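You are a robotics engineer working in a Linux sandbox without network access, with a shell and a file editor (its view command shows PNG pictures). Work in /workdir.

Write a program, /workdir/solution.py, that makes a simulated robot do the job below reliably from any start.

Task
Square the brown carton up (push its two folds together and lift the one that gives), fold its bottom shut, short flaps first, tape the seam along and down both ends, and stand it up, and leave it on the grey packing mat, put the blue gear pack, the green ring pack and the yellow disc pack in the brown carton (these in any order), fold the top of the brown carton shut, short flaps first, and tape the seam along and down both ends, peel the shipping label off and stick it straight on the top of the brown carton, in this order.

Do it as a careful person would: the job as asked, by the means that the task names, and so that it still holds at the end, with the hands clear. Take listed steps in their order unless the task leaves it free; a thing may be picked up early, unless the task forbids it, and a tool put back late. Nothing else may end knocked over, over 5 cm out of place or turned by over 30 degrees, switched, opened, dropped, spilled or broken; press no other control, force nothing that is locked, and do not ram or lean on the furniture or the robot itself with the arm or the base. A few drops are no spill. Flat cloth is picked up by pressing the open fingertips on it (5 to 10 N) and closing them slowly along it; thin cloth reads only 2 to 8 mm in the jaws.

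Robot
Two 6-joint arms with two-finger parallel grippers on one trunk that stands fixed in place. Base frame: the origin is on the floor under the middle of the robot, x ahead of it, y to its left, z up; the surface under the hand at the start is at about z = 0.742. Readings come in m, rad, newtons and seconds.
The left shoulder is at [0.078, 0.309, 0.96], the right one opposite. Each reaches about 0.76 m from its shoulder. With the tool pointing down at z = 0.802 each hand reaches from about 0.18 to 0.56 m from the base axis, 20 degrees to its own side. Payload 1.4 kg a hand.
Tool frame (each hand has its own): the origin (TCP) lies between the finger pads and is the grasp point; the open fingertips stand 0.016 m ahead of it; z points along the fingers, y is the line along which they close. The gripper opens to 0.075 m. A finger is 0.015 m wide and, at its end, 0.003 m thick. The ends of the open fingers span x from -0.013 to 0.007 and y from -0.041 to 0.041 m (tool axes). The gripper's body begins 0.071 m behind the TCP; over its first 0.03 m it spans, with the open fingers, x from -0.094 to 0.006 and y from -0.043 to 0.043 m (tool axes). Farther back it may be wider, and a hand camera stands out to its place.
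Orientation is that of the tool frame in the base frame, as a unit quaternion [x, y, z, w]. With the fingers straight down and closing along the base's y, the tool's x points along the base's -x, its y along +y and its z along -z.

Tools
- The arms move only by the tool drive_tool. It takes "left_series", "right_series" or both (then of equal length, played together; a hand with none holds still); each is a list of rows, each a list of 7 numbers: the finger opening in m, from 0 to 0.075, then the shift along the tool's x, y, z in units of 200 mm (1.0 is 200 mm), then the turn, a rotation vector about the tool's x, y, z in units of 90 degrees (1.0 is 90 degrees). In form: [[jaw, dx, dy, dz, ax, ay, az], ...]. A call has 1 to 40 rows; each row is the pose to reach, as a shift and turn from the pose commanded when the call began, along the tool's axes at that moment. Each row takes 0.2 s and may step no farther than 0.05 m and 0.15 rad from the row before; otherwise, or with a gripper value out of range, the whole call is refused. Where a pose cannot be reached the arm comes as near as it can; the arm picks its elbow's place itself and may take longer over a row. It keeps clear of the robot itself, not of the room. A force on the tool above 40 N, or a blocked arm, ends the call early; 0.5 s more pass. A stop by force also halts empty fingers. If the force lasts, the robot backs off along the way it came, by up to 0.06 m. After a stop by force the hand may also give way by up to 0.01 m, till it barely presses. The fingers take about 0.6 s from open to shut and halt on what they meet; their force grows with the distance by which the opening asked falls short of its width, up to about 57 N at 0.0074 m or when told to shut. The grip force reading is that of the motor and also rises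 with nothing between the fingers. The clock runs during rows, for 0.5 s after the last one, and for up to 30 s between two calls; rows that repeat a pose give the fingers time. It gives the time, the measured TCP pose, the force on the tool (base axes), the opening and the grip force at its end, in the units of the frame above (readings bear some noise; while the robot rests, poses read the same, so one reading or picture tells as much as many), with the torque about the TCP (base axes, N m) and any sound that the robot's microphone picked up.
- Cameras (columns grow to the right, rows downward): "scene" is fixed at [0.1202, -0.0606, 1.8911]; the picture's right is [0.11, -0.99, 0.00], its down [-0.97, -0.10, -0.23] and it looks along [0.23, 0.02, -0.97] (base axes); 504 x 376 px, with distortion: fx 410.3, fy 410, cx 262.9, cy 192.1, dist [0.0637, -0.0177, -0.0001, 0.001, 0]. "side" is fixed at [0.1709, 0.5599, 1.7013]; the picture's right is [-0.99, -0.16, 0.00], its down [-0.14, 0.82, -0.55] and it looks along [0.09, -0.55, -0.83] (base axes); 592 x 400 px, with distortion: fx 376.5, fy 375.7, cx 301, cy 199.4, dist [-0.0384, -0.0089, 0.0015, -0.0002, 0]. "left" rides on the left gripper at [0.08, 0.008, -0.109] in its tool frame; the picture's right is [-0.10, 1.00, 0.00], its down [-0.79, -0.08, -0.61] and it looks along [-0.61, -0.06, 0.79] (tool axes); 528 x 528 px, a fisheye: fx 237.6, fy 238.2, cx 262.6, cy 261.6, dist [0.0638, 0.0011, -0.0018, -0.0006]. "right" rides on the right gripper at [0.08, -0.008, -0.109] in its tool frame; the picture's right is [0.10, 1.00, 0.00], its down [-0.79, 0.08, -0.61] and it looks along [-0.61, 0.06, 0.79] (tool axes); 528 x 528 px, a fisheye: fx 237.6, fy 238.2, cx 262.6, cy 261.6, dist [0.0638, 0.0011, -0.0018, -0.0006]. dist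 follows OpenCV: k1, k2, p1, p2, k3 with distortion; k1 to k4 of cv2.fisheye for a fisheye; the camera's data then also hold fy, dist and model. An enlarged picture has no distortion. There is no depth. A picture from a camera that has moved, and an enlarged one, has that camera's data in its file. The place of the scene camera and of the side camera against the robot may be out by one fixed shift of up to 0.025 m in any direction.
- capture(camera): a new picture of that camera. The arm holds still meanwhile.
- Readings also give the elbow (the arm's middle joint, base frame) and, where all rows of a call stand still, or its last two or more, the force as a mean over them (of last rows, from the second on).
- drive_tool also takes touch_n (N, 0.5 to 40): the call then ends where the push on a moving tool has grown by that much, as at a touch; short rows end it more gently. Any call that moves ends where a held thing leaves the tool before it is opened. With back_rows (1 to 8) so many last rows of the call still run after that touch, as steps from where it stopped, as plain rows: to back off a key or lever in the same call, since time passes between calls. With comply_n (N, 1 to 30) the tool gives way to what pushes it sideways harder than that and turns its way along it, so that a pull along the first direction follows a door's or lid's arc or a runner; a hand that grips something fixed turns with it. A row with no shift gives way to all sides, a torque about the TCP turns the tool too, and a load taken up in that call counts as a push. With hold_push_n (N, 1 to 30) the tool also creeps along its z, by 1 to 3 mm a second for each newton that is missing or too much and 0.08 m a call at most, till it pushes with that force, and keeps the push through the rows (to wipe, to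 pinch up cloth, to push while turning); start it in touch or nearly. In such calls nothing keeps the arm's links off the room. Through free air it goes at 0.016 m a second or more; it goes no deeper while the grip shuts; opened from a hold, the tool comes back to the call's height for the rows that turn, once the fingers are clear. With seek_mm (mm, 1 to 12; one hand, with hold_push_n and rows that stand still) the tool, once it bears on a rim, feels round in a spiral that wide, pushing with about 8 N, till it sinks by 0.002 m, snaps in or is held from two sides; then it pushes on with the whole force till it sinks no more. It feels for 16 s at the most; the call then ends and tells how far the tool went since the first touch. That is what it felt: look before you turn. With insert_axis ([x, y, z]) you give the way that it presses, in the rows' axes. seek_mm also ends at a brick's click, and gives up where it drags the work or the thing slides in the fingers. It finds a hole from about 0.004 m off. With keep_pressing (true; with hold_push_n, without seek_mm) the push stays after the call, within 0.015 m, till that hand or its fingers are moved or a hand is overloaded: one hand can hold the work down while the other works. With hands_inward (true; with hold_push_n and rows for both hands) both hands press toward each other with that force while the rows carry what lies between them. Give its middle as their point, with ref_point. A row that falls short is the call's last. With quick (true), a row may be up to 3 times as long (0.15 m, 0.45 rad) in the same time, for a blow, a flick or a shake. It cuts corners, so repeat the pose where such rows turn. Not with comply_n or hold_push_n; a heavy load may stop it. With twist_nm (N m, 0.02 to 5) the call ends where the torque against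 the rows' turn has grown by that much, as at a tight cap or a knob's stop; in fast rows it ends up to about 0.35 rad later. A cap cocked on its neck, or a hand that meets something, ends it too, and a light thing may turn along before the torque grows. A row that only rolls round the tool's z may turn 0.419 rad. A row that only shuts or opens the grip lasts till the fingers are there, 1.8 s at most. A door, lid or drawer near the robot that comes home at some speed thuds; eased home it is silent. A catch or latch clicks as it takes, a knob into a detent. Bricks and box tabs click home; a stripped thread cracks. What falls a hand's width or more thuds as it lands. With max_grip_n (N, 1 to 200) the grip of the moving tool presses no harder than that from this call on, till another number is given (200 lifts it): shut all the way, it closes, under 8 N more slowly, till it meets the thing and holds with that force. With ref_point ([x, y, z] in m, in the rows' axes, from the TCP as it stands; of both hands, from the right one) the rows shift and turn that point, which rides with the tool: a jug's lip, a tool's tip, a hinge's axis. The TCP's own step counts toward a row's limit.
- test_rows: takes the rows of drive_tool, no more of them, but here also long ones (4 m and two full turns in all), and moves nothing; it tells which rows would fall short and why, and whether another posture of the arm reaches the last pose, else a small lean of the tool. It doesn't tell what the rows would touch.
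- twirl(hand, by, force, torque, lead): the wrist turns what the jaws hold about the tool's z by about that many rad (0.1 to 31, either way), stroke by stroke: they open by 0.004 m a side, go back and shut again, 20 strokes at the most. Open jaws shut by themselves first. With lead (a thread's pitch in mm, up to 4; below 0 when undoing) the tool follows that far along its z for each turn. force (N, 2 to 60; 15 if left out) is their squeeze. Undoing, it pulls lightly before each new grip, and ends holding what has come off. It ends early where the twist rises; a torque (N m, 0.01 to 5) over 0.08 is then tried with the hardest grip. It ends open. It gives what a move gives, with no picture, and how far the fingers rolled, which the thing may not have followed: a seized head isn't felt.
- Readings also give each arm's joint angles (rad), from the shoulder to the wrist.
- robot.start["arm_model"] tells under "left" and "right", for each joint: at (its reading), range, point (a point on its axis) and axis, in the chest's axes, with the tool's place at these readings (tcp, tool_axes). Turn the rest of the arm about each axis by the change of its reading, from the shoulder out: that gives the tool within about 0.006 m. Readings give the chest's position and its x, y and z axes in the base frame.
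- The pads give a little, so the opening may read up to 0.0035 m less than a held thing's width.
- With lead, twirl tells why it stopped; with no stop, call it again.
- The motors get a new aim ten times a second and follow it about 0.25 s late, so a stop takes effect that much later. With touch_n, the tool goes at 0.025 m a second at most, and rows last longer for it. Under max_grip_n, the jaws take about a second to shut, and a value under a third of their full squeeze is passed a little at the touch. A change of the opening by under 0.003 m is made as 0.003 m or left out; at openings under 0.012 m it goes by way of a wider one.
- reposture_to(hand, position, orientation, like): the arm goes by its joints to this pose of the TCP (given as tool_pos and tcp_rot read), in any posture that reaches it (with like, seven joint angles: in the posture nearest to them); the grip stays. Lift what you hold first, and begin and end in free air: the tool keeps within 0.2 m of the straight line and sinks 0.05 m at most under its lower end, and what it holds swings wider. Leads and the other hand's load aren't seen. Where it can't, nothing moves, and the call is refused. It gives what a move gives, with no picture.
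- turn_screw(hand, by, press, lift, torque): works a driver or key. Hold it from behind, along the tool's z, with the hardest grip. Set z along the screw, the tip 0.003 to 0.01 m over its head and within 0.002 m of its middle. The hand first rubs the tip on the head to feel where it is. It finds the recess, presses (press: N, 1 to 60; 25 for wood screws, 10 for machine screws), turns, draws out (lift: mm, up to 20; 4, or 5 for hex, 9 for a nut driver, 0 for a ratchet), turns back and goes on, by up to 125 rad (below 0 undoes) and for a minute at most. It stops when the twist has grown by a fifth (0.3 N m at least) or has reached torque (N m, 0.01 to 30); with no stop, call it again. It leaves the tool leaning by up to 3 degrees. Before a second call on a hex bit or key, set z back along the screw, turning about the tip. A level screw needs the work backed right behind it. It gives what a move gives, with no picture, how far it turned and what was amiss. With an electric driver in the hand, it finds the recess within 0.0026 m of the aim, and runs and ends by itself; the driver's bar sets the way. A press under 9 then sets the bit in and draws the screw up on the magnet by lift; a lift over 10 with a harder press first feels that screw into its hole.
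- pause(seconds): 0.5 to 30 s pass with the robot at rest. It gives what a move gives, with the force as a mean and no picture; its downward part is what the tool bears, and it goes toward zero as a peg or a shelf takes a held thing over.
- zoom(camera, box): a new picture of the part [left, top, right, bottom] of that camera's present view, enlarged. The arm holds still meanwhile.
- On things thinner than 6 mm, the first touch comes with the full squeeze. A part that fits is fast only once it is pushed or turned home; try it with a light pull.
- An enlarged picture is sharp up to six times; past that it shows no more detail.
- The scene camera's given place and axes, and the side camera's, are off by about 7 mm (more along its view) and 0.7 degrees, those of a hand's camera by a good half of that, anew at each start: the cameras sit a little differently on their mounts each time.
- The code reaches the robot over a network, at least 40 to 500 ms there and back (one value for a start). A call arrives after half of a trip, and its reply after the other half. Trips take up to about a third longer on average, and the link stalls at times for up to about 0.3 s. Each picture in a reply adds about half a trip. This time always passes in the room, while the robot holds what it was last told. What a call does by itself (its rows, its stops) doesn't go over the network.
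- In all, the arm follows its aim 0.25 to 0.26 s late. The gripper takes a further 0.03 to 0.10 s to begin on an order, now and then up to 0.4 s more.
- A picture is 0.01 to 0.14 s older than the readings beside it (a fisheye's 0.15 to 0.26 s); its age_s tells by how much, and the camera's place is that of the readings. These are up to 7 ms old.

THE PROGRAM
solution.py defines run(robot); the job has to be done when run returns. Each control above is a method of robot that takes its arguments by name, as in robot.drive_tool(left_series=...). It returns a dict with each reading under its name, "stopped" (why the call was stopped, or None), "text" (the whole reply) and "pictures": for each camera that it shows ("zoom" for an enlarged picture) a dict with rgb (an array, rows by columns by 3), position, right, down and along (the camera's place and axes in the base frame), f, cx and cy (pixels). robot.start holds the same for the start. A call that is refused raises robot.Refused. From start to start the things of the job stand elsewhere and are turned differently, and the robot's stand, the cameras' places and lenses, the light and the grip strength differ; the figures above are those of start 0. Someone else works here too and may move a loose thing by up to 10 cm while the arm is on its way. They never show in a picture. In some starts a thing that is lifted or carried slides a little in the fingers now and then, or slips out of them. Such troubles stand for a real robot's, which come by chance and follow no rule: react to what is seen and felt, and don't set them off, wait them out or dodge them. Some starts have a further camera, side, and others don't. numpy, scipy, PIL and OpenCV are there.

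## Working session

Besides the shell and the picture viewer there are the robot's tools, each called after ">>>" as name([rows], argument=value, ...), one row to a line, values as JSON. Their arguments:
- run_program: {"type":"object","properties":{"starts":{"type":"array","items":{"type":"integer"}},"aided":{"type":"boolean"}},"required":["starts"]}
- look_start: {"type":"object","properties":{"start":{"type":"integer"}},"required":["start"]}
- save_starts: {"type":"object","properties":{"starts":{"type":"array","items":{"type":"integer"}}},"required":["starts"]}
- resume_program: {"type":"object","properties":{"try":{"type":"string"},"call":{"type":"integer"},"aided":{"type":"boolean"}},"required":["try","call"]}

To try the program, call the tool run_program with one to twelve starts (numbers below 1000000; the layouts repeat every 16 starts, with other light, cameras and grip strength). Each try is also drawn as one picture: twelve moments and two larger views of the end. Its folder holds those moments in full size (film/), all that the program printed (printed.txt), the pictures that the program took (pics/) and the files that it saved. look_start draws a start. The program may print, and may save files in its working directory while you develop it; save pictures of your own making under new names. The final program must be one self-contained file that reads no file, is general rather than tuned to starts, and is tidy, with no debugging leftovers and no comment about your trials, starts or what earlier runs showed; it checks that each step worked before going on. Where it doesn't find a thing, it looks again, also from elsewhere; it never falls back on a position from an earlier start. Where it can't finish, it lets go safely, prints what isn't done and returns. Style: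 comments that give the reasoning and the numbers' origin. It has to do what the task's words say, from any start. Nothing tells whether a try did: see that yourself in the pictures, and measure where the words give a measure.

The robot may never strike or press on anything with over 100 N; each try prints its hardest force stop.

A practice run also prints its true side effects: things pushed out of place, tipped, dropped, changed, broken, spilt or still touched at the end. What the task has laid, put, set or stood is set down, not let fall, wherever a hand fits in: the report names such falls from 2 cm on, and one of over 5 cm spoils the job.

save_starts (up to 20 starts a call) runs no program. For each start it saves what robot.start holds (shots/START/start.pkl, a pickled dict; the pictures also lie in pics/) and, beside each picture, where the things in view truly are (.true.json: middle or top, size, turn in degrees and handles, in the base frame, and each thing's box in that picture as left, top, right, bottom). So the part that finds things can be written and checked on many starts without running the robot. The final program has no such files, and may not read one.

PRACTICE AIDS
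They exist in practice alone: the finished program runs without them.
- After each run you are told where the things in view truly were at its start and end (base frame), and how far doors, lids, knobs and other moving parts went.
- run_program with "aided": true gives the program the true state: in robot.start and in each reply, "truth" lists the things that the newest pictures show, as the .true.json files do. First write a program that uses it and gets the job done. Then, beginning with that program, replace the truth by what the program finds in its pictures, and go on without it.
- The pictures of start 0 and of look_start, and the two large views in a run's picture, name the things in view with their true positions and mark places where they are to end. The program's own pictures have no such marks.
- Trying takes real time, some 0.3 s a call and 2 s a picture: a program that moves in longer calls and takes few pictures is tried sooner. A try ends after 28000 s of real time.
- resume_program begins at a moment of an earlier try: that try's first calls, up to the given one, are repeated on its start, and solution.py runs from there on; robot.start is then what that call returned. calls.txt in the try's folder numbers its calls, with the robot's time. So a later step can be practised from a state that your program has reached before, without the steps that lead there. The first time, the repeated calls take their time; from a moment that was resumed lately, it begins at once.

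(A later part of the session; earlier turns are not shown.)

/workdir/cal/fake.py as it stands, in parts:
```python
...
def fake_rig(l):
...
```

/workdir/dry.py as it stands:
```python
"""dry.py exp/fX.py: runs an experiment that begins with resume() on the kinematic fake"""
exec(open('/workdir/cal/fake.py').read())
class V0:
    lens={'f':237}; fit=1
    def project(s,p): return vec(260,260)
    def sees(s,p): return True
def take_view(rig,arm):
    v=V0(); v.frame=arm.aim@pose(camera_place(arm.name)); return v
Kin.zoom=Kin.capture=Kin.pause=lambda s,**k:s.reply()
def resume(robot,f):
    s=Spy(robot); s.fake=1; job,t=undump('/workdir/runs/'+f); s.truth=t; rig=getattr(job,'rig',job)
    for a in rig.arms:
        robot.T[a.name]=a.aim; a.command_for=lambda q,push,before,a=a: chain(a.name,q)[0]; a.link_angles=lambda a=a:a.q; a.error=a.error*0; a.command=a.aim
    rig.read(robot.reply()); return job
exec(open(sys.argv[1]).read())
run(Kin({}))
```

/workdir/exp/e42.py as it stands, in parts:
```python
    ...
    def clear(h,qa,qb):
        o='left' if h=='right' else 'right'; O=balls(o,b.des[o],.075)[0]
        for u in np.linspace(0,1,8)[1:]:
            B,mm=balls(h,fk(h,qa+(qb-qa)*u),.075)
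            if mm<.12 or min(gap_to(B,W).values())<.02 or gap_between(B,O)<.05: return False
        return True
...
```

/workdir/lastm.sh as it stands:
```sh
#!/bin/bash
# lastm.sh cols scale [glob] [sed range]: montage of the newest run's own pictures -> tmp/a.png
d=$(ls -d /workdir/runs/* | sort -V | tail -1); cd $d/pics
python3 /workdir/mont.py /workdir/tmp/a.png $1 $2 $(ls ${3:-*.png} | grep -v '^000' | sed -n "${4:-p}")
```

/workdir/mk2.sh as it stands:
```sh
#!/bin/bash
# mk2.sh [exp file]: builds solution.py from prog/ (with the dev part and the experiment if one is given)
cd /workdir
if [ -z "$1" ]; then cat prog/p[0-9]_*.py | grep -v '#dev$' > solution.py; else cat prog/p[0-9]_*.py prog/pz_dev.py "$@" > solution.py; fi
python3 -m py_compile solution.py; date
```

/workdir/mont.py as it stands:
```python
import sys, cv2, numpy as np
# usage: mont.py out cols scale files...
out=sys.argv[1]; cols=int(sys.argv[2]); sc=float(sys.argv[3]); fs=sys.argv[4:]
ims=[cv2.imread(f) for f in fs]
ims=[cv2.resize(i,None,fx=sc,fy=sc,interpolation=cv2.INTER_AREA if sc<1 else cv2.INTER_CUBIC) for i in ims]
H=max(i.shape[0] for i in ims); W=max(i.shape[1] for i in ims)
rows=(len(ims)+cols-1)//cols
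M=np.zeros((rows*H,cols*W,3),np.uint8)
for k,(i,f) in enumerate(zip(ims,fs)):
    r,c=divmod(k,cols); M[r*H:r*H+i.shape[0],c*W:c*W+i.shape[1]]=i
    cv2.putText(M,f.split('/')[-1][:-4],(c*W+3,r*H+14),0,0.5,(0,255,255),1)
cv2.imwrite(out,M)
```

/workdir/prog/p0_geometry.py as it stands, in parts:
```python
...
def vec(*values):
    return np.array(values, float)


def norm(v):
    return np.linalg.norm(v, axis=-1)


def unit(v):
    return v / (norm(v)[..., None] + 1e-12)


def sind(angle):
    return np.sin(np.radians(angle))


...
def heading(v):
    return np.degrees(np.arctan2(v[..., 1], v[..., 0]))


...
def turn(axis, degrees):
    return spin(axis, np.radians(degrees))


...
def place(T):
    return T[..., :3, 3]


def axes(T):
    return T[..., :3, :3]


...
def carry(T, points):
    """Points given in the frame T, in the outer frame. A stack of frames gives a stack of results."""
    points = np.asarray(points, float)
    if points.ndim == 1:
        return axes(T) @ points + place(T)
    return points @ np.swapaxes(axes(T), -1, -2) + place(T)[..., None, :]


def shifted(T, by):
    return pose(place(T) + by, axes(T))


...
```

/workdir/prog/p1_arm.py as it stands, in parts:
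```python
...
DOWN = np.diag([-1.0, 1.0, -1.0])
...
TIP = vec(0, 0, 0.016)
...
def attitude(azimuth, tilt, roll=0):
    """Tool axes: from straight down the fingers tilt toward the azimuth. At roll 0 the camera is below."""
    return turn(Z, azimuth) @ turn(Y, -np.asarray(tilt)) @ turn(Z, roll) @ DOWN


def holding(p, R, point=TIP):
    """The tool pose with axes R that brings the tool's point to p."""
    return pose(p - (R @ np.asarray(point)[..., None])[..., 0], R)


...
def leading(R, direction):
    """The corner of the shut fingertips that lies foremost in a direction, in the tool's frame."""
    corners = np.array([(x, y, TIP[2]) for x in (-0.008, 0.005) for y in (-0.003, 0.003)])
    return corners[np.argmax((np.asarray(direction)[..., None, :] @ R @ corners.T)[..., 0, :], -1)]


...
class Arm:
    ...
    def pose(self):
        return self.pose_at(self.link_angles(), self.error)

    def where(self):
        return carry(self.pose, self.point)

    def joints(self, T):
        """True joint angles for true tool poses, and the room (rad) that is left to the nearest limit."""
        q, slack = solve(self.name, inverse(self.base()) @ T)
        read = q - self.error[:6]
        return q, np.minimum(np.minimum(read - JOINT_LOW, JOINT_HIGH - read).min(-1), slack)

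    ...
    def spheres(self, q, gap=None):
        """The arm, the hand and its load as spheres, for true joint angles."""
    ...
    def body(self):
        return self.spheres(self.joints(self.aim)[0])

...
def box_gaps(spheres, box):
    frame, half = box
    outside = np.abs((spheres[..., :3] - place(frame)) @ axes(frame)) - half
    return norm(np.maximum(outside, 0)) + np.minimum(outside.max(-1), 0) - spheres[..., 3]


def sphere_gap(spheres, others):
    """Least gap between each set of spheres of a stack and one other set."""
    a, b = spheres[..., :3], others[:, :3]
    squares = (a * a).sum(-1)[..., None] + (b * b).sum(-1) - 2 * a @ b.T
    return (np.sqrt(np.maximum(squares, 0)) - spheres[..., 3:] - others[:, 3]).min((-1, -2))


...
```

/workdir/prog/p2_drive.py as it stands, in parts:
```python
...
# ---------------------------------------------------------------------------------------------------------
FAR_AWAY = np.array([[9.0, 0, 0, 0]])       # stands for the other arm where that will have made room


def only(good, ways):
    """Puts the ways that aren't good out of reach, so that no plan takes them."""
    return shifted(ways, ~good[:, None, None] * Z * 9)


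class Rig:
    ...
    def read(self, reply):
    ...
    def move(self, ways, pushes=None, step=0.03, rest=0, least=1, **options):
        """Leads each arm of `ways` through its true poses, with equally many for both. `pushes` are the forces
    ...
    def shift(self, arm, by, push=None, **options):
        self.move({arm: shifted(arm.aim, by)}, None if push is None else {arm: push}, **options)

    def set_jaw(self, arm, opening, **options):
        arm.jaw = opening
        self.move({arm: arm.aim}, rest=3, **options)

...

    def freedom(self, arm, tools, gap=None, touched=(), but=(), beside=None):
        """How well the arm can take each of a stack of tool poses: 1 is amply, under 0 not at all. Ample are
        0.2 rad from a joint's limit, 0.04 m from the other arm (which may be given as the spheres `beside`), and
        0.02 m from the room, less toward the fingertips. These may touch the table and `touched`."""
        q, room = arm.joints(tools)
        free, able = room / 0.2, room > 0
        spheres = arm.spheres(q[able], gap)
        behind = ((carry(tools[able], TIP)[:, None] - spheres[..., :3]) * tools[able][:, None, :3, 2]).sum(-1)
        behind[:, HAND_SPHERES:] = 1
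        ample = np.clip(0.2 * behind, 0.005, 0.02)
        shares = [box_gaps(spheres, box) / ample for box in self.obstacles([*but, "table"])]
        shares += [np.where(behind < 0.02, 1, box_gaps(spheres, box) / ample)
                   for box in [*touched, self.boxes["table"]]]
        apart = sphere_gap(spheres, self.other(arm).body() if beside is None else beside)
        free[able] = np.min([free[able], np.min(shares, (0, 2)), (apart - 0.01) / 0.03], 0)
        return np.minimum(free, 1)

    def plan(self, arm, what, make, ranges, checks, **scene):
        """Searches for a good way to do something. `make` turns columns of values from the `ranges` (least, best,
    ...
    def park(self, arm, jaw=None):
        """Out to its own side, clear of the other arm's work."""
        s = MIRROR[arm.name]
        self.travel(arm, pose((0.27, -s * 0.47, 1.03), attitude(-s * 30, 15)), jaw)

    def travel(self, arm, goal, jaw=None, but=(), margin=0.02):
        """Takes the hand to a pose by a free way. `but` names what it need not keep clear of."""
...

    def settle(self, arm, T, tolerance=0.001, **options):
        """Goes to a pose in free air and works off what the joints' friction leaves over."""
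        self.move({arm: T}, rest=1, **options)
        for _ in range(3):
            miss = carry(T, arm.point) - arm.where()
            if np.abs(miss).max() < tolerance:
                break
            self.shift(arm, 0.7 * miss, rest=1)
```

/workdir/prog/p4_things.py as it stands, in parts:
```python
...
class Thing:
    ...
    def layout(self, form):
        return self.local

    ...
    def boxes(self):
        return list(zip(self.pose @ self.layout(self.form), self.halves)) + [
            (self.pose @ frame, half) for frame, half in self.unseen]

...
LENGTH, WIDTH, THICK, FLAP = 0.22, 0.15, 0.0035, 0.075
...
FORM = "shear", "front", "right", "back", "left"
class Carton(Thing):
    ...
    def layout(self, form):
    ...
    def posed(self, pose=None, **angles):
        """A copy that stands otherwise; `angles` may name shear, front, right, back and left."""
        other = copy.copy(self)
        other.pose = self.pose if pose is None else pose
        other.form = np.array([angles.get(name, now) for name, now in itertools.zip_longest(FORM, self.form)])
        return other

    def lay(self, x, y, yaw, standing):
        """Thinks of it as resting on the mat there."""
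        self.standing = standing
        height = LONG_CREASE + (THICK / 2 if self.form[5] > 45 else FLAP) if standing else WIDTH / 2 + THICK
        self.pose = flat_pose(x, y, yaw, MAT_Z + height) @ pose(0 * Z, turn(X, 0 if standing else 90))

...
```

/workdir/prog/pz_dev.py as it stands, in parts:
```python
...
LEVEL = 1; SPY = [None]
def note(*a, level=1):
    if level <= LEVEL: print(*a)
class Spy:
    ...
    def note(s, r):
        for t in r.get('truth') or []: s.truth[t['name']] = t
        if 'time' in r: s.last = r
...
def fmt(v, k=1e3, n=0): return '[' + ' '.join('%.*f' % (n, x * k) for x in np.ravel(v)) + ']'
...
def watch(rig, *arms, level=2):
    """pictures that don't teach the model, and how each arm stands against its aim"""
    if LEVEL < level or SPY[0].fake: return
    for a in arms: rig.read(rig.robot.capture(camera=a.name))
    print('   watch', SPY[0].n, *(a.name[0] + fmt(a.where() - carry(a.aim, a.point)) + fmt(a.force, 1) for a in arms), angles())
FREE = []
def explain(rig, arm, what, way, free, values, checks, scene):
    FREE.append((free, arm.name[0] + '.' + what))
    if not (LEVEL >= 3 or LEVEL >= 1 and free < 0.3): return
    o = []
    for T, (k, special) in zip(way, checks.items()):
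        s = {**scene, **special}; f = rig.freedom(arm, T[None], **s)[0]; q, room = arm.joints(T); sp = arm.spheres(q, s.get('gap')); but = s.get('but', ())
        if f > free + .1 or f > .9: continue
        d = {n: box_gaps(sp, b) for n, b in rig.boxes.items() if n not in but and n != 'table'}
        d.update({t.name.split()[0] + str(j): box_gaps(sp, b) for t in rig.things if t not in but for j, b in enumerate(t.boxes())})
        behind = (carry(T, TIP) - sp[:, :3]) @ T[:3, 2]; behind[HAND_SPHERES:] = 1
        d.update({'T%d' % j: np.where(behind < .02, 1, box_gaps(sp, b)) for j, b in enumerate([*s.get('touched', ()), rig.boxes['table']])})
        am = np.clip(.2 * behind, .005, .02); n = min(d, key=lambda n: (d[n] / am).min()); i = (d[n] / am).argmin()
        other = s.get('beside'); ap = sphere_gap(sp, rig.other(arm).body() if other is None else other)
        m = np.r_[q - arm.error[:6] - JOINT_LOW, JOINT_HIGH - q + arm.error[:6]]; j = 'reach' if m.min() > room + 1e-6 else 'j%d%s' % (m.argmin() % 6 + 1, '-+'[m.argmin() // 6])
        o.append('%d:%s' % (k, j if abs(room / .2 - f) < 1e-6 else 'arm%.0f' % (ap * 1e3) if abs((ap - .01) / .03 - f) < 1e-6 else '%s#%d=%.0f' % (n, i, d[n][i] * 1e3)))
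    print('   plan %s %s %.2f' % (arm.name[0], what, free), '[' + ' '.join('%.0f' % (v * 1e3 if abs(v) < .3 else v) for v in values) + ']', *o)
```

View /workdir/tmp/a.png

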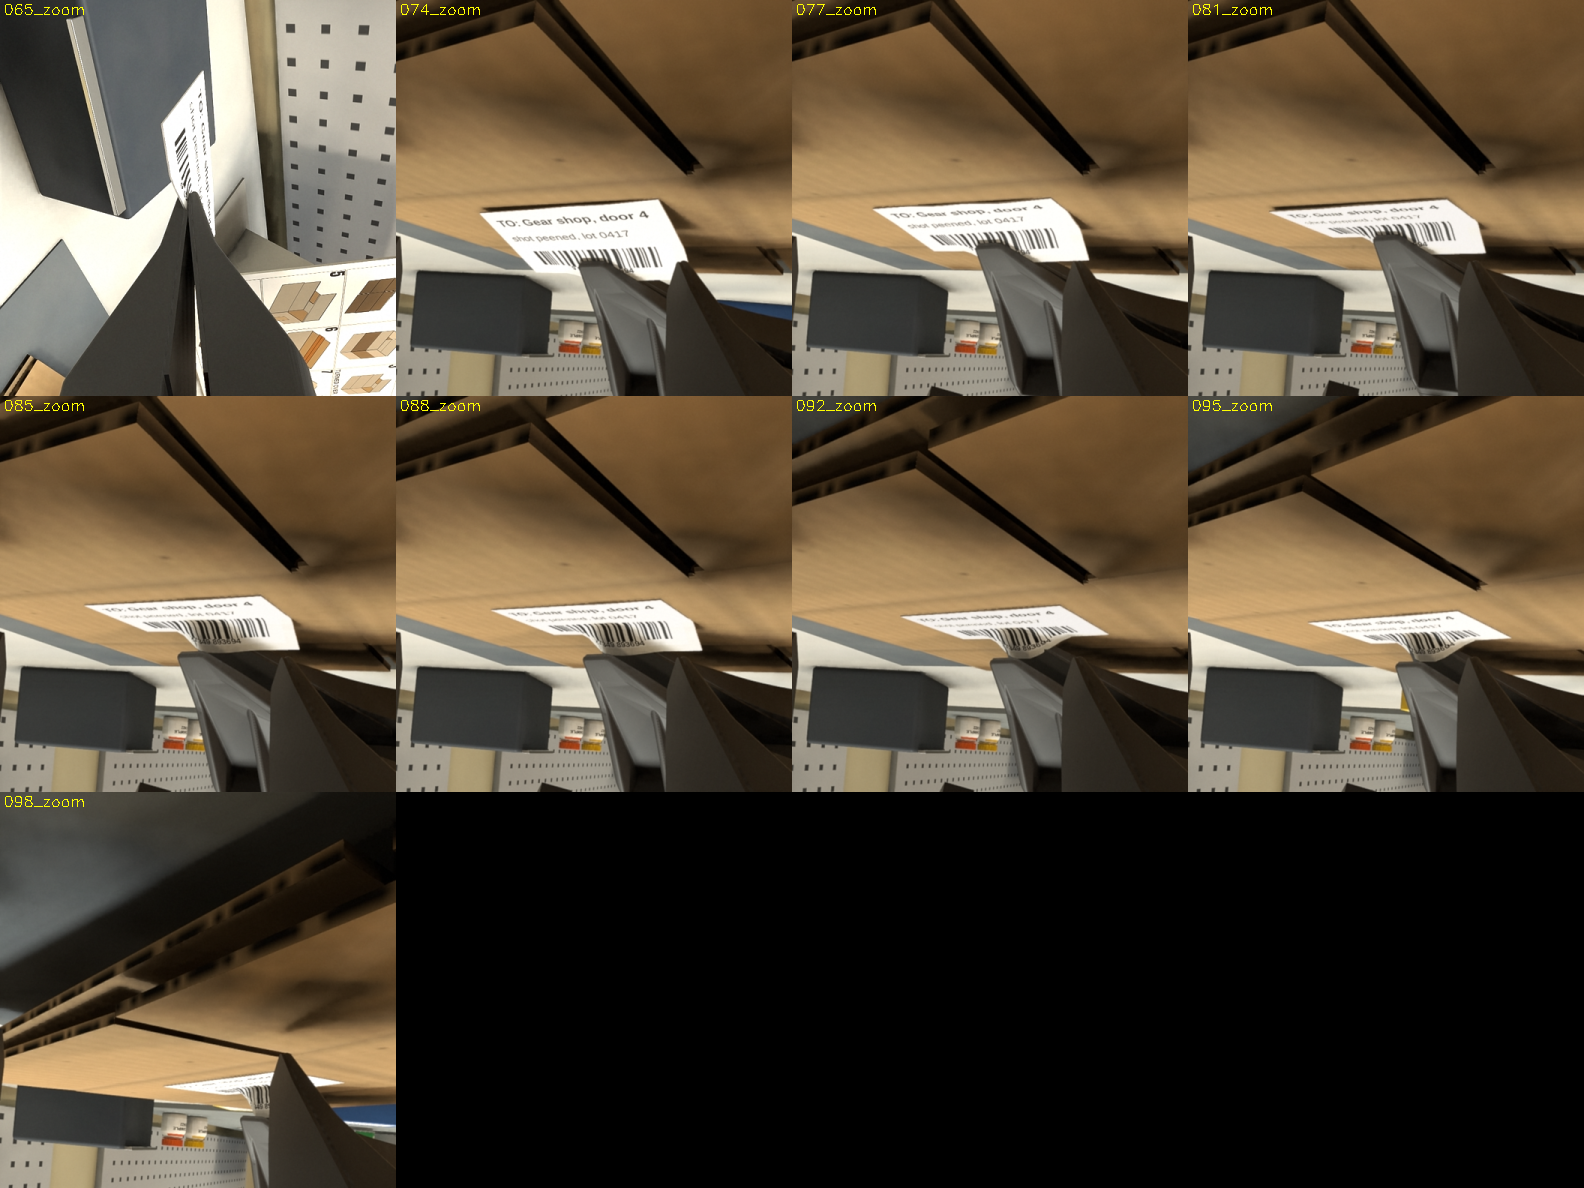

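```bash
cd /workdir; cat > exp/f7.py <<'EOF'

def zoom(rig,arm,p,size):
    v=take_view(rig,arm); px=v.project(p); d=norm(p-place(v.frame)); h=max(v.lens['f']*size/d/2,30); px=np.clip(px,h,527-h)
    rig.robot.zoom(camera=arm.name,box=[int(px[0]-h),int(px[1]-h),int(px[0]+h),int(px[1]+h)]); return v
def run(robot):
    global LEVEL; LEVEL=3
    rig=resume(robot,'072_start22/state_65.pkl'); carton,gun,feeder=rig.things[:3]; L,R=rig.arms
    p=vec(.40,-.225,.7525); A=attitude(-82,55,-90); d=turn(Z,-82)@X
    def Z0(w):
        zoom(rig,R,p,.1); t=SPY[0].truth['shipping label']; print(w,t['centre'],t['yaw'],t['tilt'],t['foot_top_z'],L.gap,fmt(L.force,1),fmt(L.where()))
    G=holding(p-d*.007+Z*.003,A)
    P=holding(p+d*.014+Z*.002,attitude(60,35,0)); rig.set_jaw(R,0); rig.move({R:shifted(P,Z*.02)}); rig.move({R:P},step=.005); rig.move({R:P},{R:-8*Z},least=3,rest=1)
    rig.move({L:shifted(G,Z*.002)},{L:0*Z},rest=1); rig.set_jaw(L,.012); Z0('open')
    for k in range(6):
        rig.shift(L,-d*.012+Z*.001,step=.003,rest=1); Z0('back')
    rig.shift(L,-d*.03+Z*.03,step=.01,rest=1); Z0('away')
    rig.move({R:shifted(P,Z*.02)},{R:0*Z}); Z0('free')
EOF
python3 dry.py exp/f7.py 2>&1 | tail -2 | cut -c1-200; ./mk2.sh exp/f7.py
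```

```text
away [0.401, -0.229, 0.758] -173.0 1 [0.753, 0.763] 0.012 [0 0 0] [385 -117 794]
free [0.401, -0.229, 0.758] -173.0 1 [0.753, 0.763] 0.012 [0 0 0] [385 -117 794]
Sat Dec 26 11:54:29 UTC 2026
```

>>> resume_program(try="072_start22", call=65, aided=true)

```text
start 22: the program ran to its end; ended at 112 s after 32 calls; force stops 0; side effects: none; picture: runs/073_start22/film.png
truly, at the start (base frame, m): grey packing mat top [0.385, -0.25, 0.742], turned -90.0 degrees; blue gear pack middle [0.365, 0.194, 0.754], turned -23.0 degrees; brown carton inside top [0.38, -0.178, 0.82], turned -172.0 degrees; green ring pack middle [0.233, 0.035, 0.755], turned -68.0 degrees; yellow disc pack middle [0.452, 0.069, 0.754], turned 3.0 degrees; shipping label middle [0.55, 0.064, 0.815], turned -101.0 degrees; brown carton left wall middle [0.42, -0.217, 0.75], turned to 2.0 degrees (shut 90.0, open 0.0); brown carton left bottom flap middle [0.409, -0.133, 0.75], turned to 0.0 degrees (shut 90.0, open 0.0); brown carton left top flap middle [0.432, -0.302, 0.75], turned to 0.0 degrees (shut 90.0, open 0.0); brown carton front bottom flap middle [0.374, -0.134, 0.744], turned to 0.0 degrees (shut 90.0, open 0.0); brown carton front top flap middle [0.397, -0.31, 0.744], turned to 0.0 degrees (shut 90.0, open 0.0); brown carton back wall middle [0.237, -0.242, 0.753], turned to 178.0 degrees (shut 90.0, open 0.0); brown carton back bottom flap middle [0.225, -0.154, 0.753], turned to 0.0 degrees (shut 90.0, open 0.0); brown carton back top flap middle [0.249, -0.33, 0.753], turned to 0.0 degrees (shut 90.0, open 0.0); brown carton right bottom flap middle [0.191, -0.163, 0.746], turned to -0.0 degrees (shut 90.0, open 0.0); leaflet middle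 [0.707, -0.406, 0.873], turned -94.0 degrees
truly, at the end (base frame, m): brown carton middle [0.386, -0.222, 0.744], turned -172.0 degrees; grey packing mat top [0.385, -0.25, 0.742], turned -90.0 degrees; blue gear pack middle [0.365, 0.194, 0.754], turned -23.0 degrees; brown carton inside top [0.38, -0.178, 0.82], turned -172.0 degrees; green ring pack middle [0.233, 0.035, 0.755], turned -68.0 degrees; yellow disc pack middle [0.452, 0.069, 0.754], turned 3.0 degrees; shipping label middle [0.401, -0.229, 0.754], turned -173.0 degrees; brown carton left wall middle [0.421, -0.217, 0.75], turned to 2.0 degrees (shut 90.0, open 0.0); brown carton left bottom flap middle [0.409, -0.133, 0.75], turned to 0.1 degrees (shut 90.0, open 0.0); brown carton front bottom flap middle [0.374, -0.134, 0.744], turned to 0.0 degrees (shut 90.0, open 0.0); brown carton left top flap middle [0.432, -0.302, 0.75], turned to 0.0 degrees (shut 90.0, open 0.0); brown carton front top flap middle [0.398, -0.31, 0.744], turned to 0.1 degrees (shut 90.0, open 0.0); brown carton back wall middle [0.237, -0.242, 0.753], turned to 178.0 degrees (shut 90.0, open 0.0); brown carton back bottom flap middle [0.225, -0.154, 0.753], turned to 0.0 degrees (shut 90.0, open 0.0); brown carton back top flap middle [0.249, -0.33, 0.753], turned to 0.0 degrees (shut 90.0, open 0.0); brown carton right bottom flap middle [0.191, -0.163, 0.746], turned to -0.0 degrees (shut 90.0, open 0.0)
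truly, parts that move: brown carton left wall turns from 90 (shut) to 0 (open) degrees: 2 at the start, 2 to 2 on the way, 2 at the end; brown carton left bottom flap turns from 90 (shut) to 0 (open) degrees: 0 at the start, 0 to 0.1 on the way, 0.1 at the end; brown carton left top flap turns from 90 (shut) to 0 (open) degrees: 0 at the start, 0 to 0 on the way, 0 at the end; brown carton front bottom flap turns from 90 (shut) to 0 (open) degrees: 0 at the start, 0 to 0 on the way, 0 at the end; brown carton front top flap turns from 90 (shut) to 0 (open) degrees: 0 at the start, 0 to 0.1 on the way, 0.1 at the end; brown carton back wall turns from 90 (shut) to 0 (open) degrees: 178 at the start, 178 to 178 on the way, 178 at the end; brown carton back bottom flap turns from 90 (shut) to 0 (open) degrees: 0 at the start, 0 to 0 on the way, 0 at the end; brown carton back top flap turns from 90 (shut) to 0 (open) degrees: 0 at the start, 0 to 0 on the way, 0 at the end
open [0.401, -0.229, 0.757] -173.0 2 [0.751, 0.763] 0.0122 [0 -0 -1] [400 -221 762]
back [0.401, -0.229, 0.753] -173.0 2 [0.751, 0.756] 0.0122 [1 -4 -2] [399 -210 762]
back [0.401, -0.229, 0.753] -173.0 2 [0.751, 0.756] 0.0122 [3 -4 -2] [396 -198 762]
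back [0.401, -0.229, 0.753] -173.0 2 [0.751, 0.756] 0.0122 [2 -4 -2] [395 -186 762]
back [0.401, -0.229, 0.753] -173.0 2 [0.751, 0.756] 0.0122 [2 -4 -3] [392 -173 762]
back [0.401, -0.229, 0.753] -173.0 2 [0.751, 0.756] 0.0122 [2 -3 -2] [391 -161 762]
back [0.401, -0.229, 0.753] -173.0 2 [0.751, 0.756] 0.0122 [2 -4 -3] [389 -148 762]
away [0.401, -0.229, 0.753] -173.0 2 [0.751, 0.756] 0.0122 [0 -3 -3] [385 -118 790]
free [0.401, -0.229, 0.754] -173.0 2 [0.751, 0.756] 0.0122 [1 -2 -2] [385 -117 790]
```

```bash
cd /workdir; ./lastm.sh 5 .55 '*zoom*.png'
```

```text
(no output)
```

View /workdir/tmp/a.png

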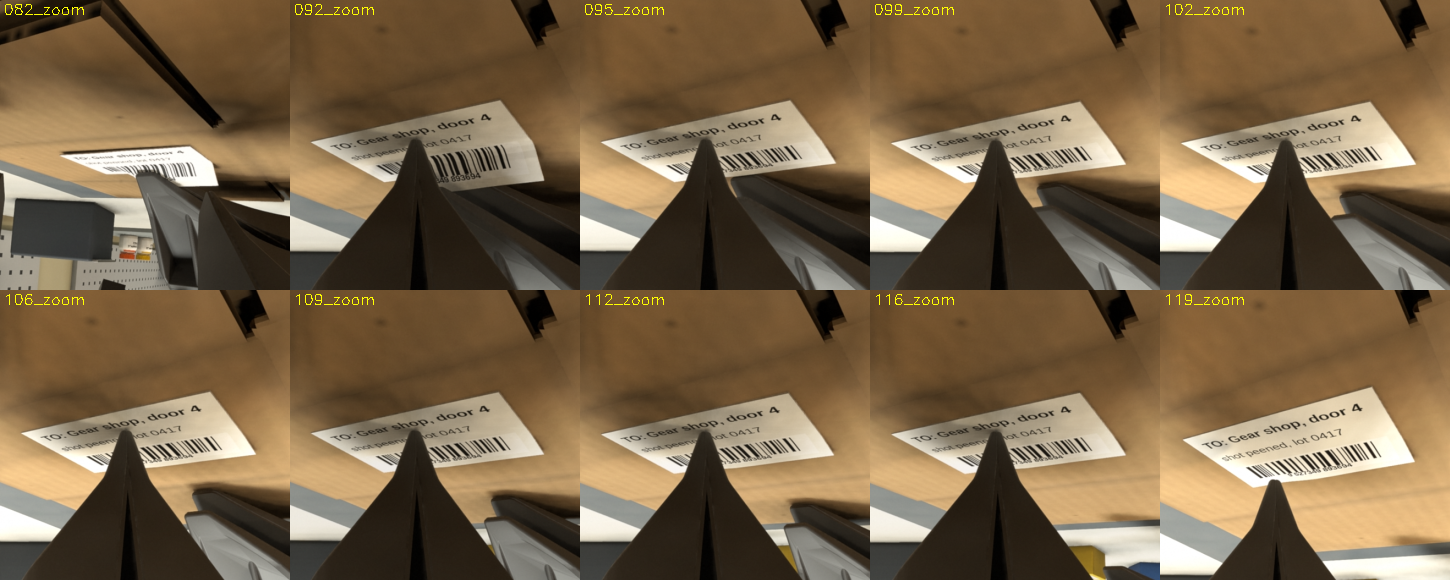

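```bash
cd /workdir
python3 - <<'EOF'
import re
p='prog/p2_drive.py'; s=open(p).read()
s=s.replace('''    def freedom(self, arm, tools, gap=None, touched=(), but=(), beside=None):''','''    def freedom(self, arm, tools, gap=None, touched=(), but=(), beside=None, tip=0.02):''')
s=s.replace('''less toward the fingertips. These may touch the table and `touched`."""''','''less toward the fingertips. Their last `tip` may touch the table and `touched`."""''')
s=s.replace("np.where(behind < 0.02, 1, box_gaps(spheres, box) / ample)","np.where(behind < tip, 1, box_gaps(spheres, box) / ample)")
s=s.replace('''    def set_jaw(self''','''    def insist(self, arms, most, tolerance=0.003):
        """Pushes harder, up to `most` newtons, where a tool lags behind its aim in the direction of its push."""
        for _ in range(4):
            lags = {arm: (carry(arm.aim, arm.point) - arm.where()) @ unit(arm.push) for arm in arms}
            pushes = {arm: unit(arm.push) * np.clip(norm(arm.push) + SOFTNESS * lags[arm], 1, most) for arm in arms}
            note('   insist', fmt(list(lags.values())), fmt([norm(a.push) for a in arms], 1, 1), level=2)  #dev
            if max(lags.values()) < tolerance or all(norm(pushes[arm] - arm.push) < 0.3 for arm in arms):
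                break
            self.move({arm: arm.aim for arm in arms}, pushes, least=2, rest=1)

    def set_jaw(self''')
s=s.replace('''

def only(good''','''SOFTNESS = 110                              # N/m; a little less than the least stiffness measured at the tool


def only(good''').replace("made room\nSOFT","made room\nSOFT").replace("made roomSOFT","made room\nSOFT")
open(p,'w').write(s)
p='prog/pz_dev.py'; s=open(p).read()
s=s.replace("np.where(behind < .02, 1","np.where(behind < s.get('tip', .02), 1")
s+='''def zoom(rig, arm, p, size):
    if SPY[0].fake: return
    v = take_view(rig, arm); px = v.project(p); d = norm(p - place(v.frame)); h = min(max(v.lens['f'] * size / d / 2, 30), 200); px = np.clip(px, h, 527 - h)
    rig.robot.zoom(camera=arm.name, box=[int(px[0] - h), int(px[1] - h), int(px[0] + h), int(px[1] + h)]); return v
'''
open(p,'w').write(s)
p='prog/p4_things.py'; s=open(p).read()
s=s.replace('''    def lay(self, x, y''','''    def crease(self, flap):
        """The frame of a flap's crease, by name: x along it, y into the carton, z along the open flap."""
        side = FORM.index(flap) - 1
        return self.pose @ self.layout(self.form)[side] @ pose(Z * self.halves[side, 2])

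    def angle(self, name):
        return self.form[FORM.index(name)]

    def lay(self, x, y''')
open(p,'w').write(s)
EOF
sed -n 1,8p prog/p2_drive.py
cat > prog/p6_flaps.py <<'EOF'


# ---------------------------------------------------------------------------------------------------------
# Folding the flaps. A crease springs back to about 0.54 of the largest angle to which it was folded.
# ---------------------------------------------------------------------------------------------------------
SHORT_TORQUE, LONG_TORQUE = 0.27, 0.38      # N m that fold a flap; measured, nearly the same at all angles
# The four edges of the shut fingers: the corner of the tip where each begins, and its direction from there.
FINGER_CORNERS = np.array([(x, y, TIP[2]) for x in (0.005, -0.008) for y in (-0.003, 0.003)])
FINGER_EDGES = np.array([(x, y, -1) for x in (0.03, -1.1) for y in (-0.47, 0.47)])


def fold_short_flaps(rig, carton, hands):
    """Fingertips push the short flaps (`hands` gives each arm's) right down into the carton, so that they come to
    rest level. An empty carton would slide away from one hand alone, so there both push at once."""
    square = carton.posed(shear=90)
    shares = np.linspace(0, 1, 9)
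    angles = {flap: 168 - (176 - carton.angle(flap)) * (1 - shares) for flap in hands.values()}
    stages = {k: square.posed(**{flap: angles[flap][k] for flap in angles}).boxes() for k in (0, 4, 8)}
    ways, pushes = {}, {}
    for arm, flap in hands.items():
        crease = square.crease(flap)
        flaps = crease @ pose(0 * Z, turn(X, -angles[flap]))
        normals = flaps[:, :3, 1]

        def make(along, first, last, aside, roll):
            # The hand leans outward at first; at the end the fingers must clear the crease.
            leans = first[:, None] + np.outer(last - first, shares)
            R = axes(crease) @ turn(X, leans) @ (turn(Y, aside) @ turn(Z, roll) @ DOWN)[:, None]
            points = leading(R, normals)
            spots = carry(flaps, (0, -THICK / 2, 0.06)) + along[:, None, None] * crease[:3, 0]
            way = holding(spots, R, points)
            return np.concatenate([shifted(way[:, :1], 0.03 * Z - 0.008 * normals[0]), way], 1), points[:, -1]

        # The first of two hands leaves the other half of the carton to the second.
        other_half = [(crease @ pose((0, 0.21, 0.1)), vec(0.1, 0.1, 0.15))] * (len(hands) > 1 and not ways)
        checks = {k + 1: {"touched": boxes + other_half} for k, boxes in stages.items()}
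        for other, way in ways.items():
            for k, check in checks.items():
                check["beside"] = other.spheres(other.joints(way[k])[0], 0)
        ways[arm], arm.point = rig.plan(
            arm, f"fold the {flap} flap", make,
            [(-0.04, 0, 0.04), (-20, 30, 45), (-40, 0, 11), (-25, 0, 25), (-270, -90, 90)], checks,
            gap=0, but=[carton], beside=FAR_AWAY)
        pushes[arm] = normals * SHORT_TORQUE / 0.06 * np.minimum(shares * 6, 1)[:, None]
    for arm in rig.arms:
        if arm not in hands:
            rig.park(arm)
    rig.travel_all({arm: way[0] for arm, way in ways.items()}, 0)
    rig.move({arm: way[1] for arm, way in ways.items()}, step=0.012, rest=1)
    rig.move({arm: way[2:] for arm, way in ways.items()}, {arm: push[1:] for arm, push in pushes.items()},
             step=0.008, rest=2)
    watch(rig, *hands)  #dev
    rig.insist(list(hands), 11)
    watch(rig, *hands)  #dev
    ups = {arm: [T for T, angle in zip(way[1:], angles[hands[arm]]) if angle > 65][::-1] for arm, way in ways.items()}
    count = min(map(len, ups.values()))
    rig.move({arm: up[1:count] + [shifted(up[count - 1], 0.03 * Z)] for arm, up in ups.items()},
             {arm: np.zeros((count, 3)) for arm in ups}, step=0.015)
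    carton.form = carton.posed(**dict.fromkeys(hands.values(), 92)).form


def fold_long_flap(rig, carton, arm, flap, slant):
    """An edge of the shut fingers, rising inward by `slant`, is laid across the flap's free edge and pressed down.
    That folds the flap and holds the carton on the mat, too. Later the fingertip comes to lie on the flap."""
    crease, overhang = carton.crease(flap), 0.02
    angles = np.linspace(carton.angle(flap), 94, 9)
    leads = np.minimum(slant, 90 - angles)
    edge = carry(crease @ pose(0 * Z, turn(X, -angles)), (0, -THICK / 2, FLAP))
    tips = edge - overhang * axes(crease @ pose(0 * Z, turn(X, leads)))[:, :, 1]
    levers = np.where(leads < slant, FLAP - overhang, FLAP * sind(angles + slant))
    pushes = -axes(crease @ pose(0 * Z, turn(X, leads)))[:, :, 2] * (LONG_TORQUE / levers)[:, None]

    def make(along, azimuth, tilt, roll):
        R = axes(crease).T @ attitude(carton.yaw + azimuth, tilt, roll)
        edges = FINGER_EDGES @ np.swapaxes(R, 1, 2)
        lowest = heading(edges[..., 1:]).argmin(1)
        edges = edges[np.arange(len(R)), lowest, 1:]
        R = axes(crease) @ turn(X, slant - heading(edges)) @ R
        way = holding(tips + along[:, None, None] * crease[:3, 0], R[:, None], FINGER_CORNERS[lowest, None])
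        contact = FINGER_CORNERS[lowest] + FINGER_EDGES[lowest] * overhang / norm(edges)[:, None]
        return only(norm(edges) > 0.65, np.concatenate([shifted(way[:, :1], 0.025 * Z), way], 1)), contact

    checks = {k + 1: {"touched": carton.posed(**{flap: angles[k]}).boxes()} for k in (0, 3, 5, 8)}
    azimuths = (-70, -10, 50) if arm is rig.left else (100, 155, 220)
    way, arm.point = rig.plan(arm, f"fold the {flap} flap", make,
                              [(-0.07, 0, 0.07), azimuths, (35, 60, 80), (-110, 0, 110)], checks,
                              gap=0, but=[carton], beside=FAR_AWAY, tip=0.045)
    rig.park(rig.other(arm))
    rig.travel(arm, way[0], 0)
    rig.settle(arm, shifted(way[1], 0.004 * Z), 0.002, step=0.01)
    rig.move({arm: way[1]}, {arm: 0.7 * pushes[0]}, least=2)
    rig.move({arm: way[2:]}, {arm: pushes[1:]}, step=0.006, rest=2)
    watch(rig, arm)  #dev
    rig.insist([arm], 12)
    watch(rig, arm)  #dev
    back = [T for T, angle in zip(way[1:], angles) if 35 < angle < 85][::-1]
    rig.move({arm: back + [shifted(back[-1], 0.035 * Z)]}, {arm: np.zeros((len(back) + 1, 3))}, step=0.015)
    carton.form = carton.posed(**{flap: 47}).form
EOF
python3 - <<'EOF'
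p='/workdir/prog/p2_drive.py'; s=open(p).read()
s=s.replace('''    def settle(self''','''    def travel_all(self, goals, jaw):
        """Takes one hand after the other to its goal. One that stands in the other's way is parked first."""
        for arm, goal in goals.items():
            if sphere_gap(arm.spheres(arm.joints(goal)[0], jaw), self.other(arm).body()) < 0.03 < norm(
                    place(self.other(arm).aim) - place(goals.get(self.other(arm), np.eye(4)))):
                self.park(self.other(arm))
            self.travel(arm, goal, jaw)

    def settle(self''')
open(p,'w').write(s)
EOF
cat > tmp/k2.py <<'EOF'
exec(open('/workdir/cal/fake.py').read()); LEVEL=int(sys.argv[1])
for l in (map(int,sys.argv[2:]) if sys.argv[2:] else range(16)):
  for stage in 'bt':
    t0=time.time(); FREE.clear(); rig=fake_rig(l); carton=rig.things[0]; L,R=rig.arms
    m=place(rig.mat); y=np.clip(-.12,m[1]+.06,m[1]+.09); carton.form[0]=84
    if stage=='b': carton.lay(max(.42,m[0]-.14),y,-85,True)
    else: carton.form[5:]=90; carton.lay(np.clip(.42,m[0]-.075,m[0]+.075),y,-85,True)
    r=[]
    for f in (lambda:fold_short_flaps(rig,carton,{L:'left',R:'right'}),lambda:fold_long_flap(rig,carton,L,'front',30 if stage=='b' else 35),lambda:fold_long_flap(rig,carton,R,'back',30 if stage=='b' else 35)):
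        try: f()
        except Mishap as e: r.append(str(e)); carton.form[[2,4]]=92
    print(l,stage,fmt(place(carton.pose)),r,'%.0fs'%(time.time()-t0),*('%s %.2f;'%(n,f) for f,n in FREE if f<.7))
EOF
python3 tmp/k2.py 3 6 5 2>&1 | tail -30
```

```text
# ---------------------------------------------------------------------------------------------------------
# Driving the arms
# ---------------------------------------------------------------------------------------------------------
FAR_AWAY = np.array([[9.0, 0, 0, 0]])       # stands for the other arm where that will have made room
SOFTNESS = 110                              # N/m; a little less than the least stiffness measured at the tool


def only(good, ways):
   plan l fold the left flap -0.05 [9 32 5 -5 -119] 9:T7#45=-0
   plan l fold the front flap 1.00 [-3 -9 61 -3]
   insist [0] [6.9]
   plan r fold the back flap 0.82 [-70 167 62 -1] 1:j4+
   insist [-0] [6.9]
6 b [420 -160 867] ['the left hand has no room to fold the left flap'] 1s l.fold the left flap -0.05;
   plan l fold the left flap -0.00 [0 29 5 -8 -119] 9:T3#46=-0
   plan l fold the front flap 1.00 [-3 -9 61 -3]
   insist [-0] [6.9]
   plan r fold the back flap 1.00 [-70 159 64 -7]
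   insist [-0] [6.9]
6 t [420 -160 794] ['the left hand has no room to fold the left flap'] 1s l.fold the left flap -0.00;
   plan l fold the left flap -0.01 [10 32 4 16 -129] 5:reach 9:reach
   plan l fold the front flap 1.00 [-3 -9 61 -3]
   insist [0] [6.9]
   plan r fold the back flap 1.00 [-70 125 69 -56]
   insist [-0] [6.9]
5 b [420 -260 867] ['the left hand has no room to fold the left flap'] 1s l.fold the left flap -0.01;
   plan l fold the left flap -0.02 [3 40 4 19 -123] 9:reach
   plan l fold the front flap 0.99 [-3 -9 61 -3]
   insist [0] [6.9]
   plan r fold the back flap 0.76 [-70 168 57 -43] 1:reach
   insist [-0] [6.9]
5 t [460 -260 794] ['the left hand has no room to fold the left flap'] 1s l.fold the left flap -0.02;
```

```bash
cd /workdir; sed -i 's/(-270, -90, 90)\], checks/(-90, 90, 270)], checks/' prog/p6_flaps.py; python3 tmp/k2.py 3 6 5 2>&1 | grep -v insist | tail -30; python3 tmp/k2.py 0 | cut -c1-200
```

```text
   plan l fold the left flap -0.03 [15 30 4 -9 243] 5:T12#75=1 9:T6#77=-1
   plan l fold the front flap 1.00 [-3 -9 61 -3]
   plan r fold the back flap 0.82 [-70 167 62 -1] 1:j4+
6 b [420 -160 867] ['the left hand has no room to fold the left flap'] 1s l.fold the left flap -0.03;
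   plan l fold the left flap -0.06 [-4 31 1 -4 54] 5:reach 9:reach
   plan l fold the front flap 1.00 [-3 -9 61 -3]
   plan r fold the back flap 1.00 [-70 159 64 -7]
6 t [420 -160 794] ['the left hand has no room to fold the left flap'] 1s l.fold the left flap -0.06;
   plan l fold the left flap -0.00 [11 41 10 11 215] 5:reach 9:reach
   plan l fold the front flap 1.00 [-3 -9 61 -3]
   plan r fold the back flap 1.00 [-70 125 69 -56]
5 b [420 -260 867] ['the left hand has no room to fold the left flap'] 1s l.fold the left flap -0.00;
   plan l fold the left flap -0.08 [17 35 6 11 7] 5:reach 9:reach
   plan l fold the front flap 0.99 [-3 -9 61 -3]
   plan r fold the back flap 0.76 [-70 168 57 -43] 1:reach
5 t [460 -260 794] ['the left hand has no room to fold the left flap'] 1s l.fold the left flap -0.08;
0 b [420 -160 867] ['the left hand has no room to fold the left flap'] 1s l.fold the left flap -0.03;
0 t [420 -160 794] ['the left hand has no room to fold the left flap'] 1s l.fold the left flap -0.06;
1 b [420 -210 867] ['the left hand has no room to fold the left flap'] 1s l.fold the left flap -0.01;
1 t [420 -210 794] ['the left hand has no room to fold the left flap'] 1s l.fold the left flap -0.01;
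2 b [420 -210 867] ['the left hand has no room to fold the left flap'] 1s l.fold the left flap -0.01;
2 t [420 -210 794] ['the left hand has no room to fold the left flap'] 1s l.fold the left flap -0.01;
3 b [420 -120 867] ['the left hand has no room to fold the left flap'] 1s l.fold the left flap -0.03;
3 t [420 -120 794] ['the left hand has no room to fold the left flap'] 1s l.fold the left flap -0.07;
4 b [445 -160 867] ['the left hand has no room to fold the left flap'] 1s l.fold the left flap -0.01;
4 t [510 -160 794] ['the left hand has no room to fold the left flap'] 1s l.fold the left flap -0.01; r.fold the back flap 0.66;
5 b [420 -260 867] ['the left hand has no room to fold the left flap'] 1s l.fold the left flap -0.00;
5 t [460 -260 794] ['the left hand has no room to fold the left flap'] 1s l.fold the left flap -0.08;
6 b [420 -160 867] ['the left hand has no room to fold the left flap'] 1s l.fold the left flap -0.03;
6 t [420 -160 794] ['the left hand has no room to fold the left flap'] 1s l.fold the left flap -0.06;
7 b [445 -210 867] ['the left hand has no room to fold the left flap'] 1s l.fold the left flap -0.01;
7 t [510 -210 794] ['the left hand has no room to fold the left flap'] 1s l.fold the left flap -0.06; r.fold the back flap 0.51;
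8 b [420 -120 867] ['the left hand has no room to fold the left flap'] 1s l.fold the left flap -0.03;
8 t [420 -120 794] ['the left hand has no room to fold the left flap'] 1s l.fold the left flap -0.07;
9 b [420 -160 867] ['the left hand has no room to fold the left flap'] 1s l.fold the left flap -0.03;
9 t [420 -160 794] ['the left hand has no room to fold the left flap'] 1s l.fold the left flap -0.06;
10 b [420 -90 867] [] 2s l.fold the left flap 0.17; r.fold the right flap 0.32;
10 t [420 -90 794] ['the left hand has no room to fold the left flap'] 1s l.fold the left flap -0.06;
11 b [420 -160 867] ['the left hand has no room to fold the left flap'] 1s l.fold the left flap -0.03;
11 t [420 -160 794] ['the left hand has no room to fold the left flap'] 1s l.fold the left flap -0.06;
12 b [420 -160 867] ['the left hand has no room to fold the left flap'] 1s l.fold the left flap -0.03;
12 t [420 -160 794] ['the left hand has no room to fold the left flap'] 1s l.fold the left flap -0.06;
13 b [420 -120 867] ['the left hand has no room to fold the left flap'] 1s l.fold the left flap -0.03;
13 t [420 -120 794] ['the left hand has no room to fold the left flap'] 1s l.fold the left flap -0.07;
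14 b [420 -210 867] ['the left hand has no room to fold the left flap'] 1s l.fold the left flap -0.01;
14 t [420 -210 794] ['the left hand has no room to fold the left flap'] 1s l.fold the left flap -0.01;
15 b [420 -160 867] ['the left hand has no room to fold the left flap'] 1s l.fold the left flap -0.03;
15 t [420 -160 794] ['the left hand has no room to fold the left flap'] 1s l.fold the left flap -0.06;
```

```bash
cd /workdir; python3 - <<'EOF'
p='/workdir/prog/p6_flaps.py'; s=open(p).read()
s=s.replace("def fold_short_flaps(rig, carton, hands):","def fold_short_flaps(rig, carton, hands, end=168):")
s=s.replace("168 - (176 - carton.angle(flap)) * (1 - shares)","end - (end + 8 - carton.angle(flap)) * (1 - shares)").replace("(-40, 0, 11)","(-40, 0, 179 - end)").replace("(-25, 0, 25), (-90","(-35, 0, 35), (-90")
open(p,'w').write(s)
EOF
cat > tmp/k2.py <<'EOF'
exec(open('/workdir/cal/fake.py').read()); LEVEL=int(sys.argv[1])
for l in (map(int,sys.argv[2:]) if sys.argv[2:] else (0,1,3,4,5,7,10)):
  for stage in 'bt':
    t0=time.time(); FREE.clear(); rig=fake_rig(l); carton=rig.things[0]; L,R=rig.arms
    m=place(rig.mat); y=np.clip(-.12,m[1]+.06,m[1]+.09); carton.form[0]=84
    if stage=='b': carton.lay(max(.40,m[0]-.14),y,-85,True)
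    else: carton.form[5:]=90; carton.lay(np.clip(.42,m[0]-.075,m[0]+.075),y,-85,True)
    r=[]
    for n,f in (('both152',lambda:fold_short_flaps(rig,carton,{L:'left',R:'right'},152)),('both140',lambda:fold_short_flaps(rig,carton,{L:'left',R:'right'},140)),('Rl',lambda:fold_short_flaps(rig,carton,{R:'left'})),('Rr',lambda:fold_short_flaps(rig,carton,{R:'right'}))):
        FREE.clear(); carton.form[[2,4]]=0; rig.park(L); rig.park(R)
        try: f()
        except Mishap as e: pass
        r.append(n+fmt([f for f,n in FREE],1,2))
    print(l,stage,fmt(place(carton.pose)),*r)
EOF
python3 tmp/k2.py 0 | cut -c1-200
```

```text
0 b [400 -160 867] both152[-0.04] both140[0.51 0.40] Rl[0.79] Rr[1.00]
0 t [420 -160 794] both152[-0.01] both140[0.49 0.36] Rl[0.85] Rr[0.84]
1 b [400 -210 867] both152[-0.01] both140[0.51 0.52] Rl[0.84] Rr[0.86]
1 t [420 -210 794] both152[-0.00] both140[0.50 0.34] Rl[0.86] Rr[0.91]
3 b [400 -120 867] both152[0.03] both140[0.52 0.43] Rl[0.50] Rr[1.00]
3 t [420 -120 794] both152[-0.04] both140[0.30 0.52] Rl[0.67] Rr[0.95]
4 b [445 -160 867] both152[0.10 0.85] both140[0.50 0.46] Rl[1.00] Rr[1.00]
4 t [510 -160 794] both152[0.05] both140[0.50 0.37] Rl[0.50] Rr[0.91]
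5 b [400 -260 867] both152[0.08] both140[0.26 0.50] Rl[1.00] Rr[0.99]
5 t [460 -260 794] both152[0.07] both140[0.15 0.98] Rl[0.95] Rr[0.90]
7 b [445 -210 867] both152[0.04] both140[0.40 0.32] Rl[1.00] Rr[0.91]
7 t [510 -210 794] both152[0.01] both140[0.11 0.47] Rl[1.00] Rr[0.82]
10 b [400 -90 867] both152[-0.08] both140[0.49 0.51] Rl[0.58] Rr[1.00]
10 t [420 -90 794] both152[0.08] both140[0.52 0.35] Rl[0.61] Rr[0.77]
```

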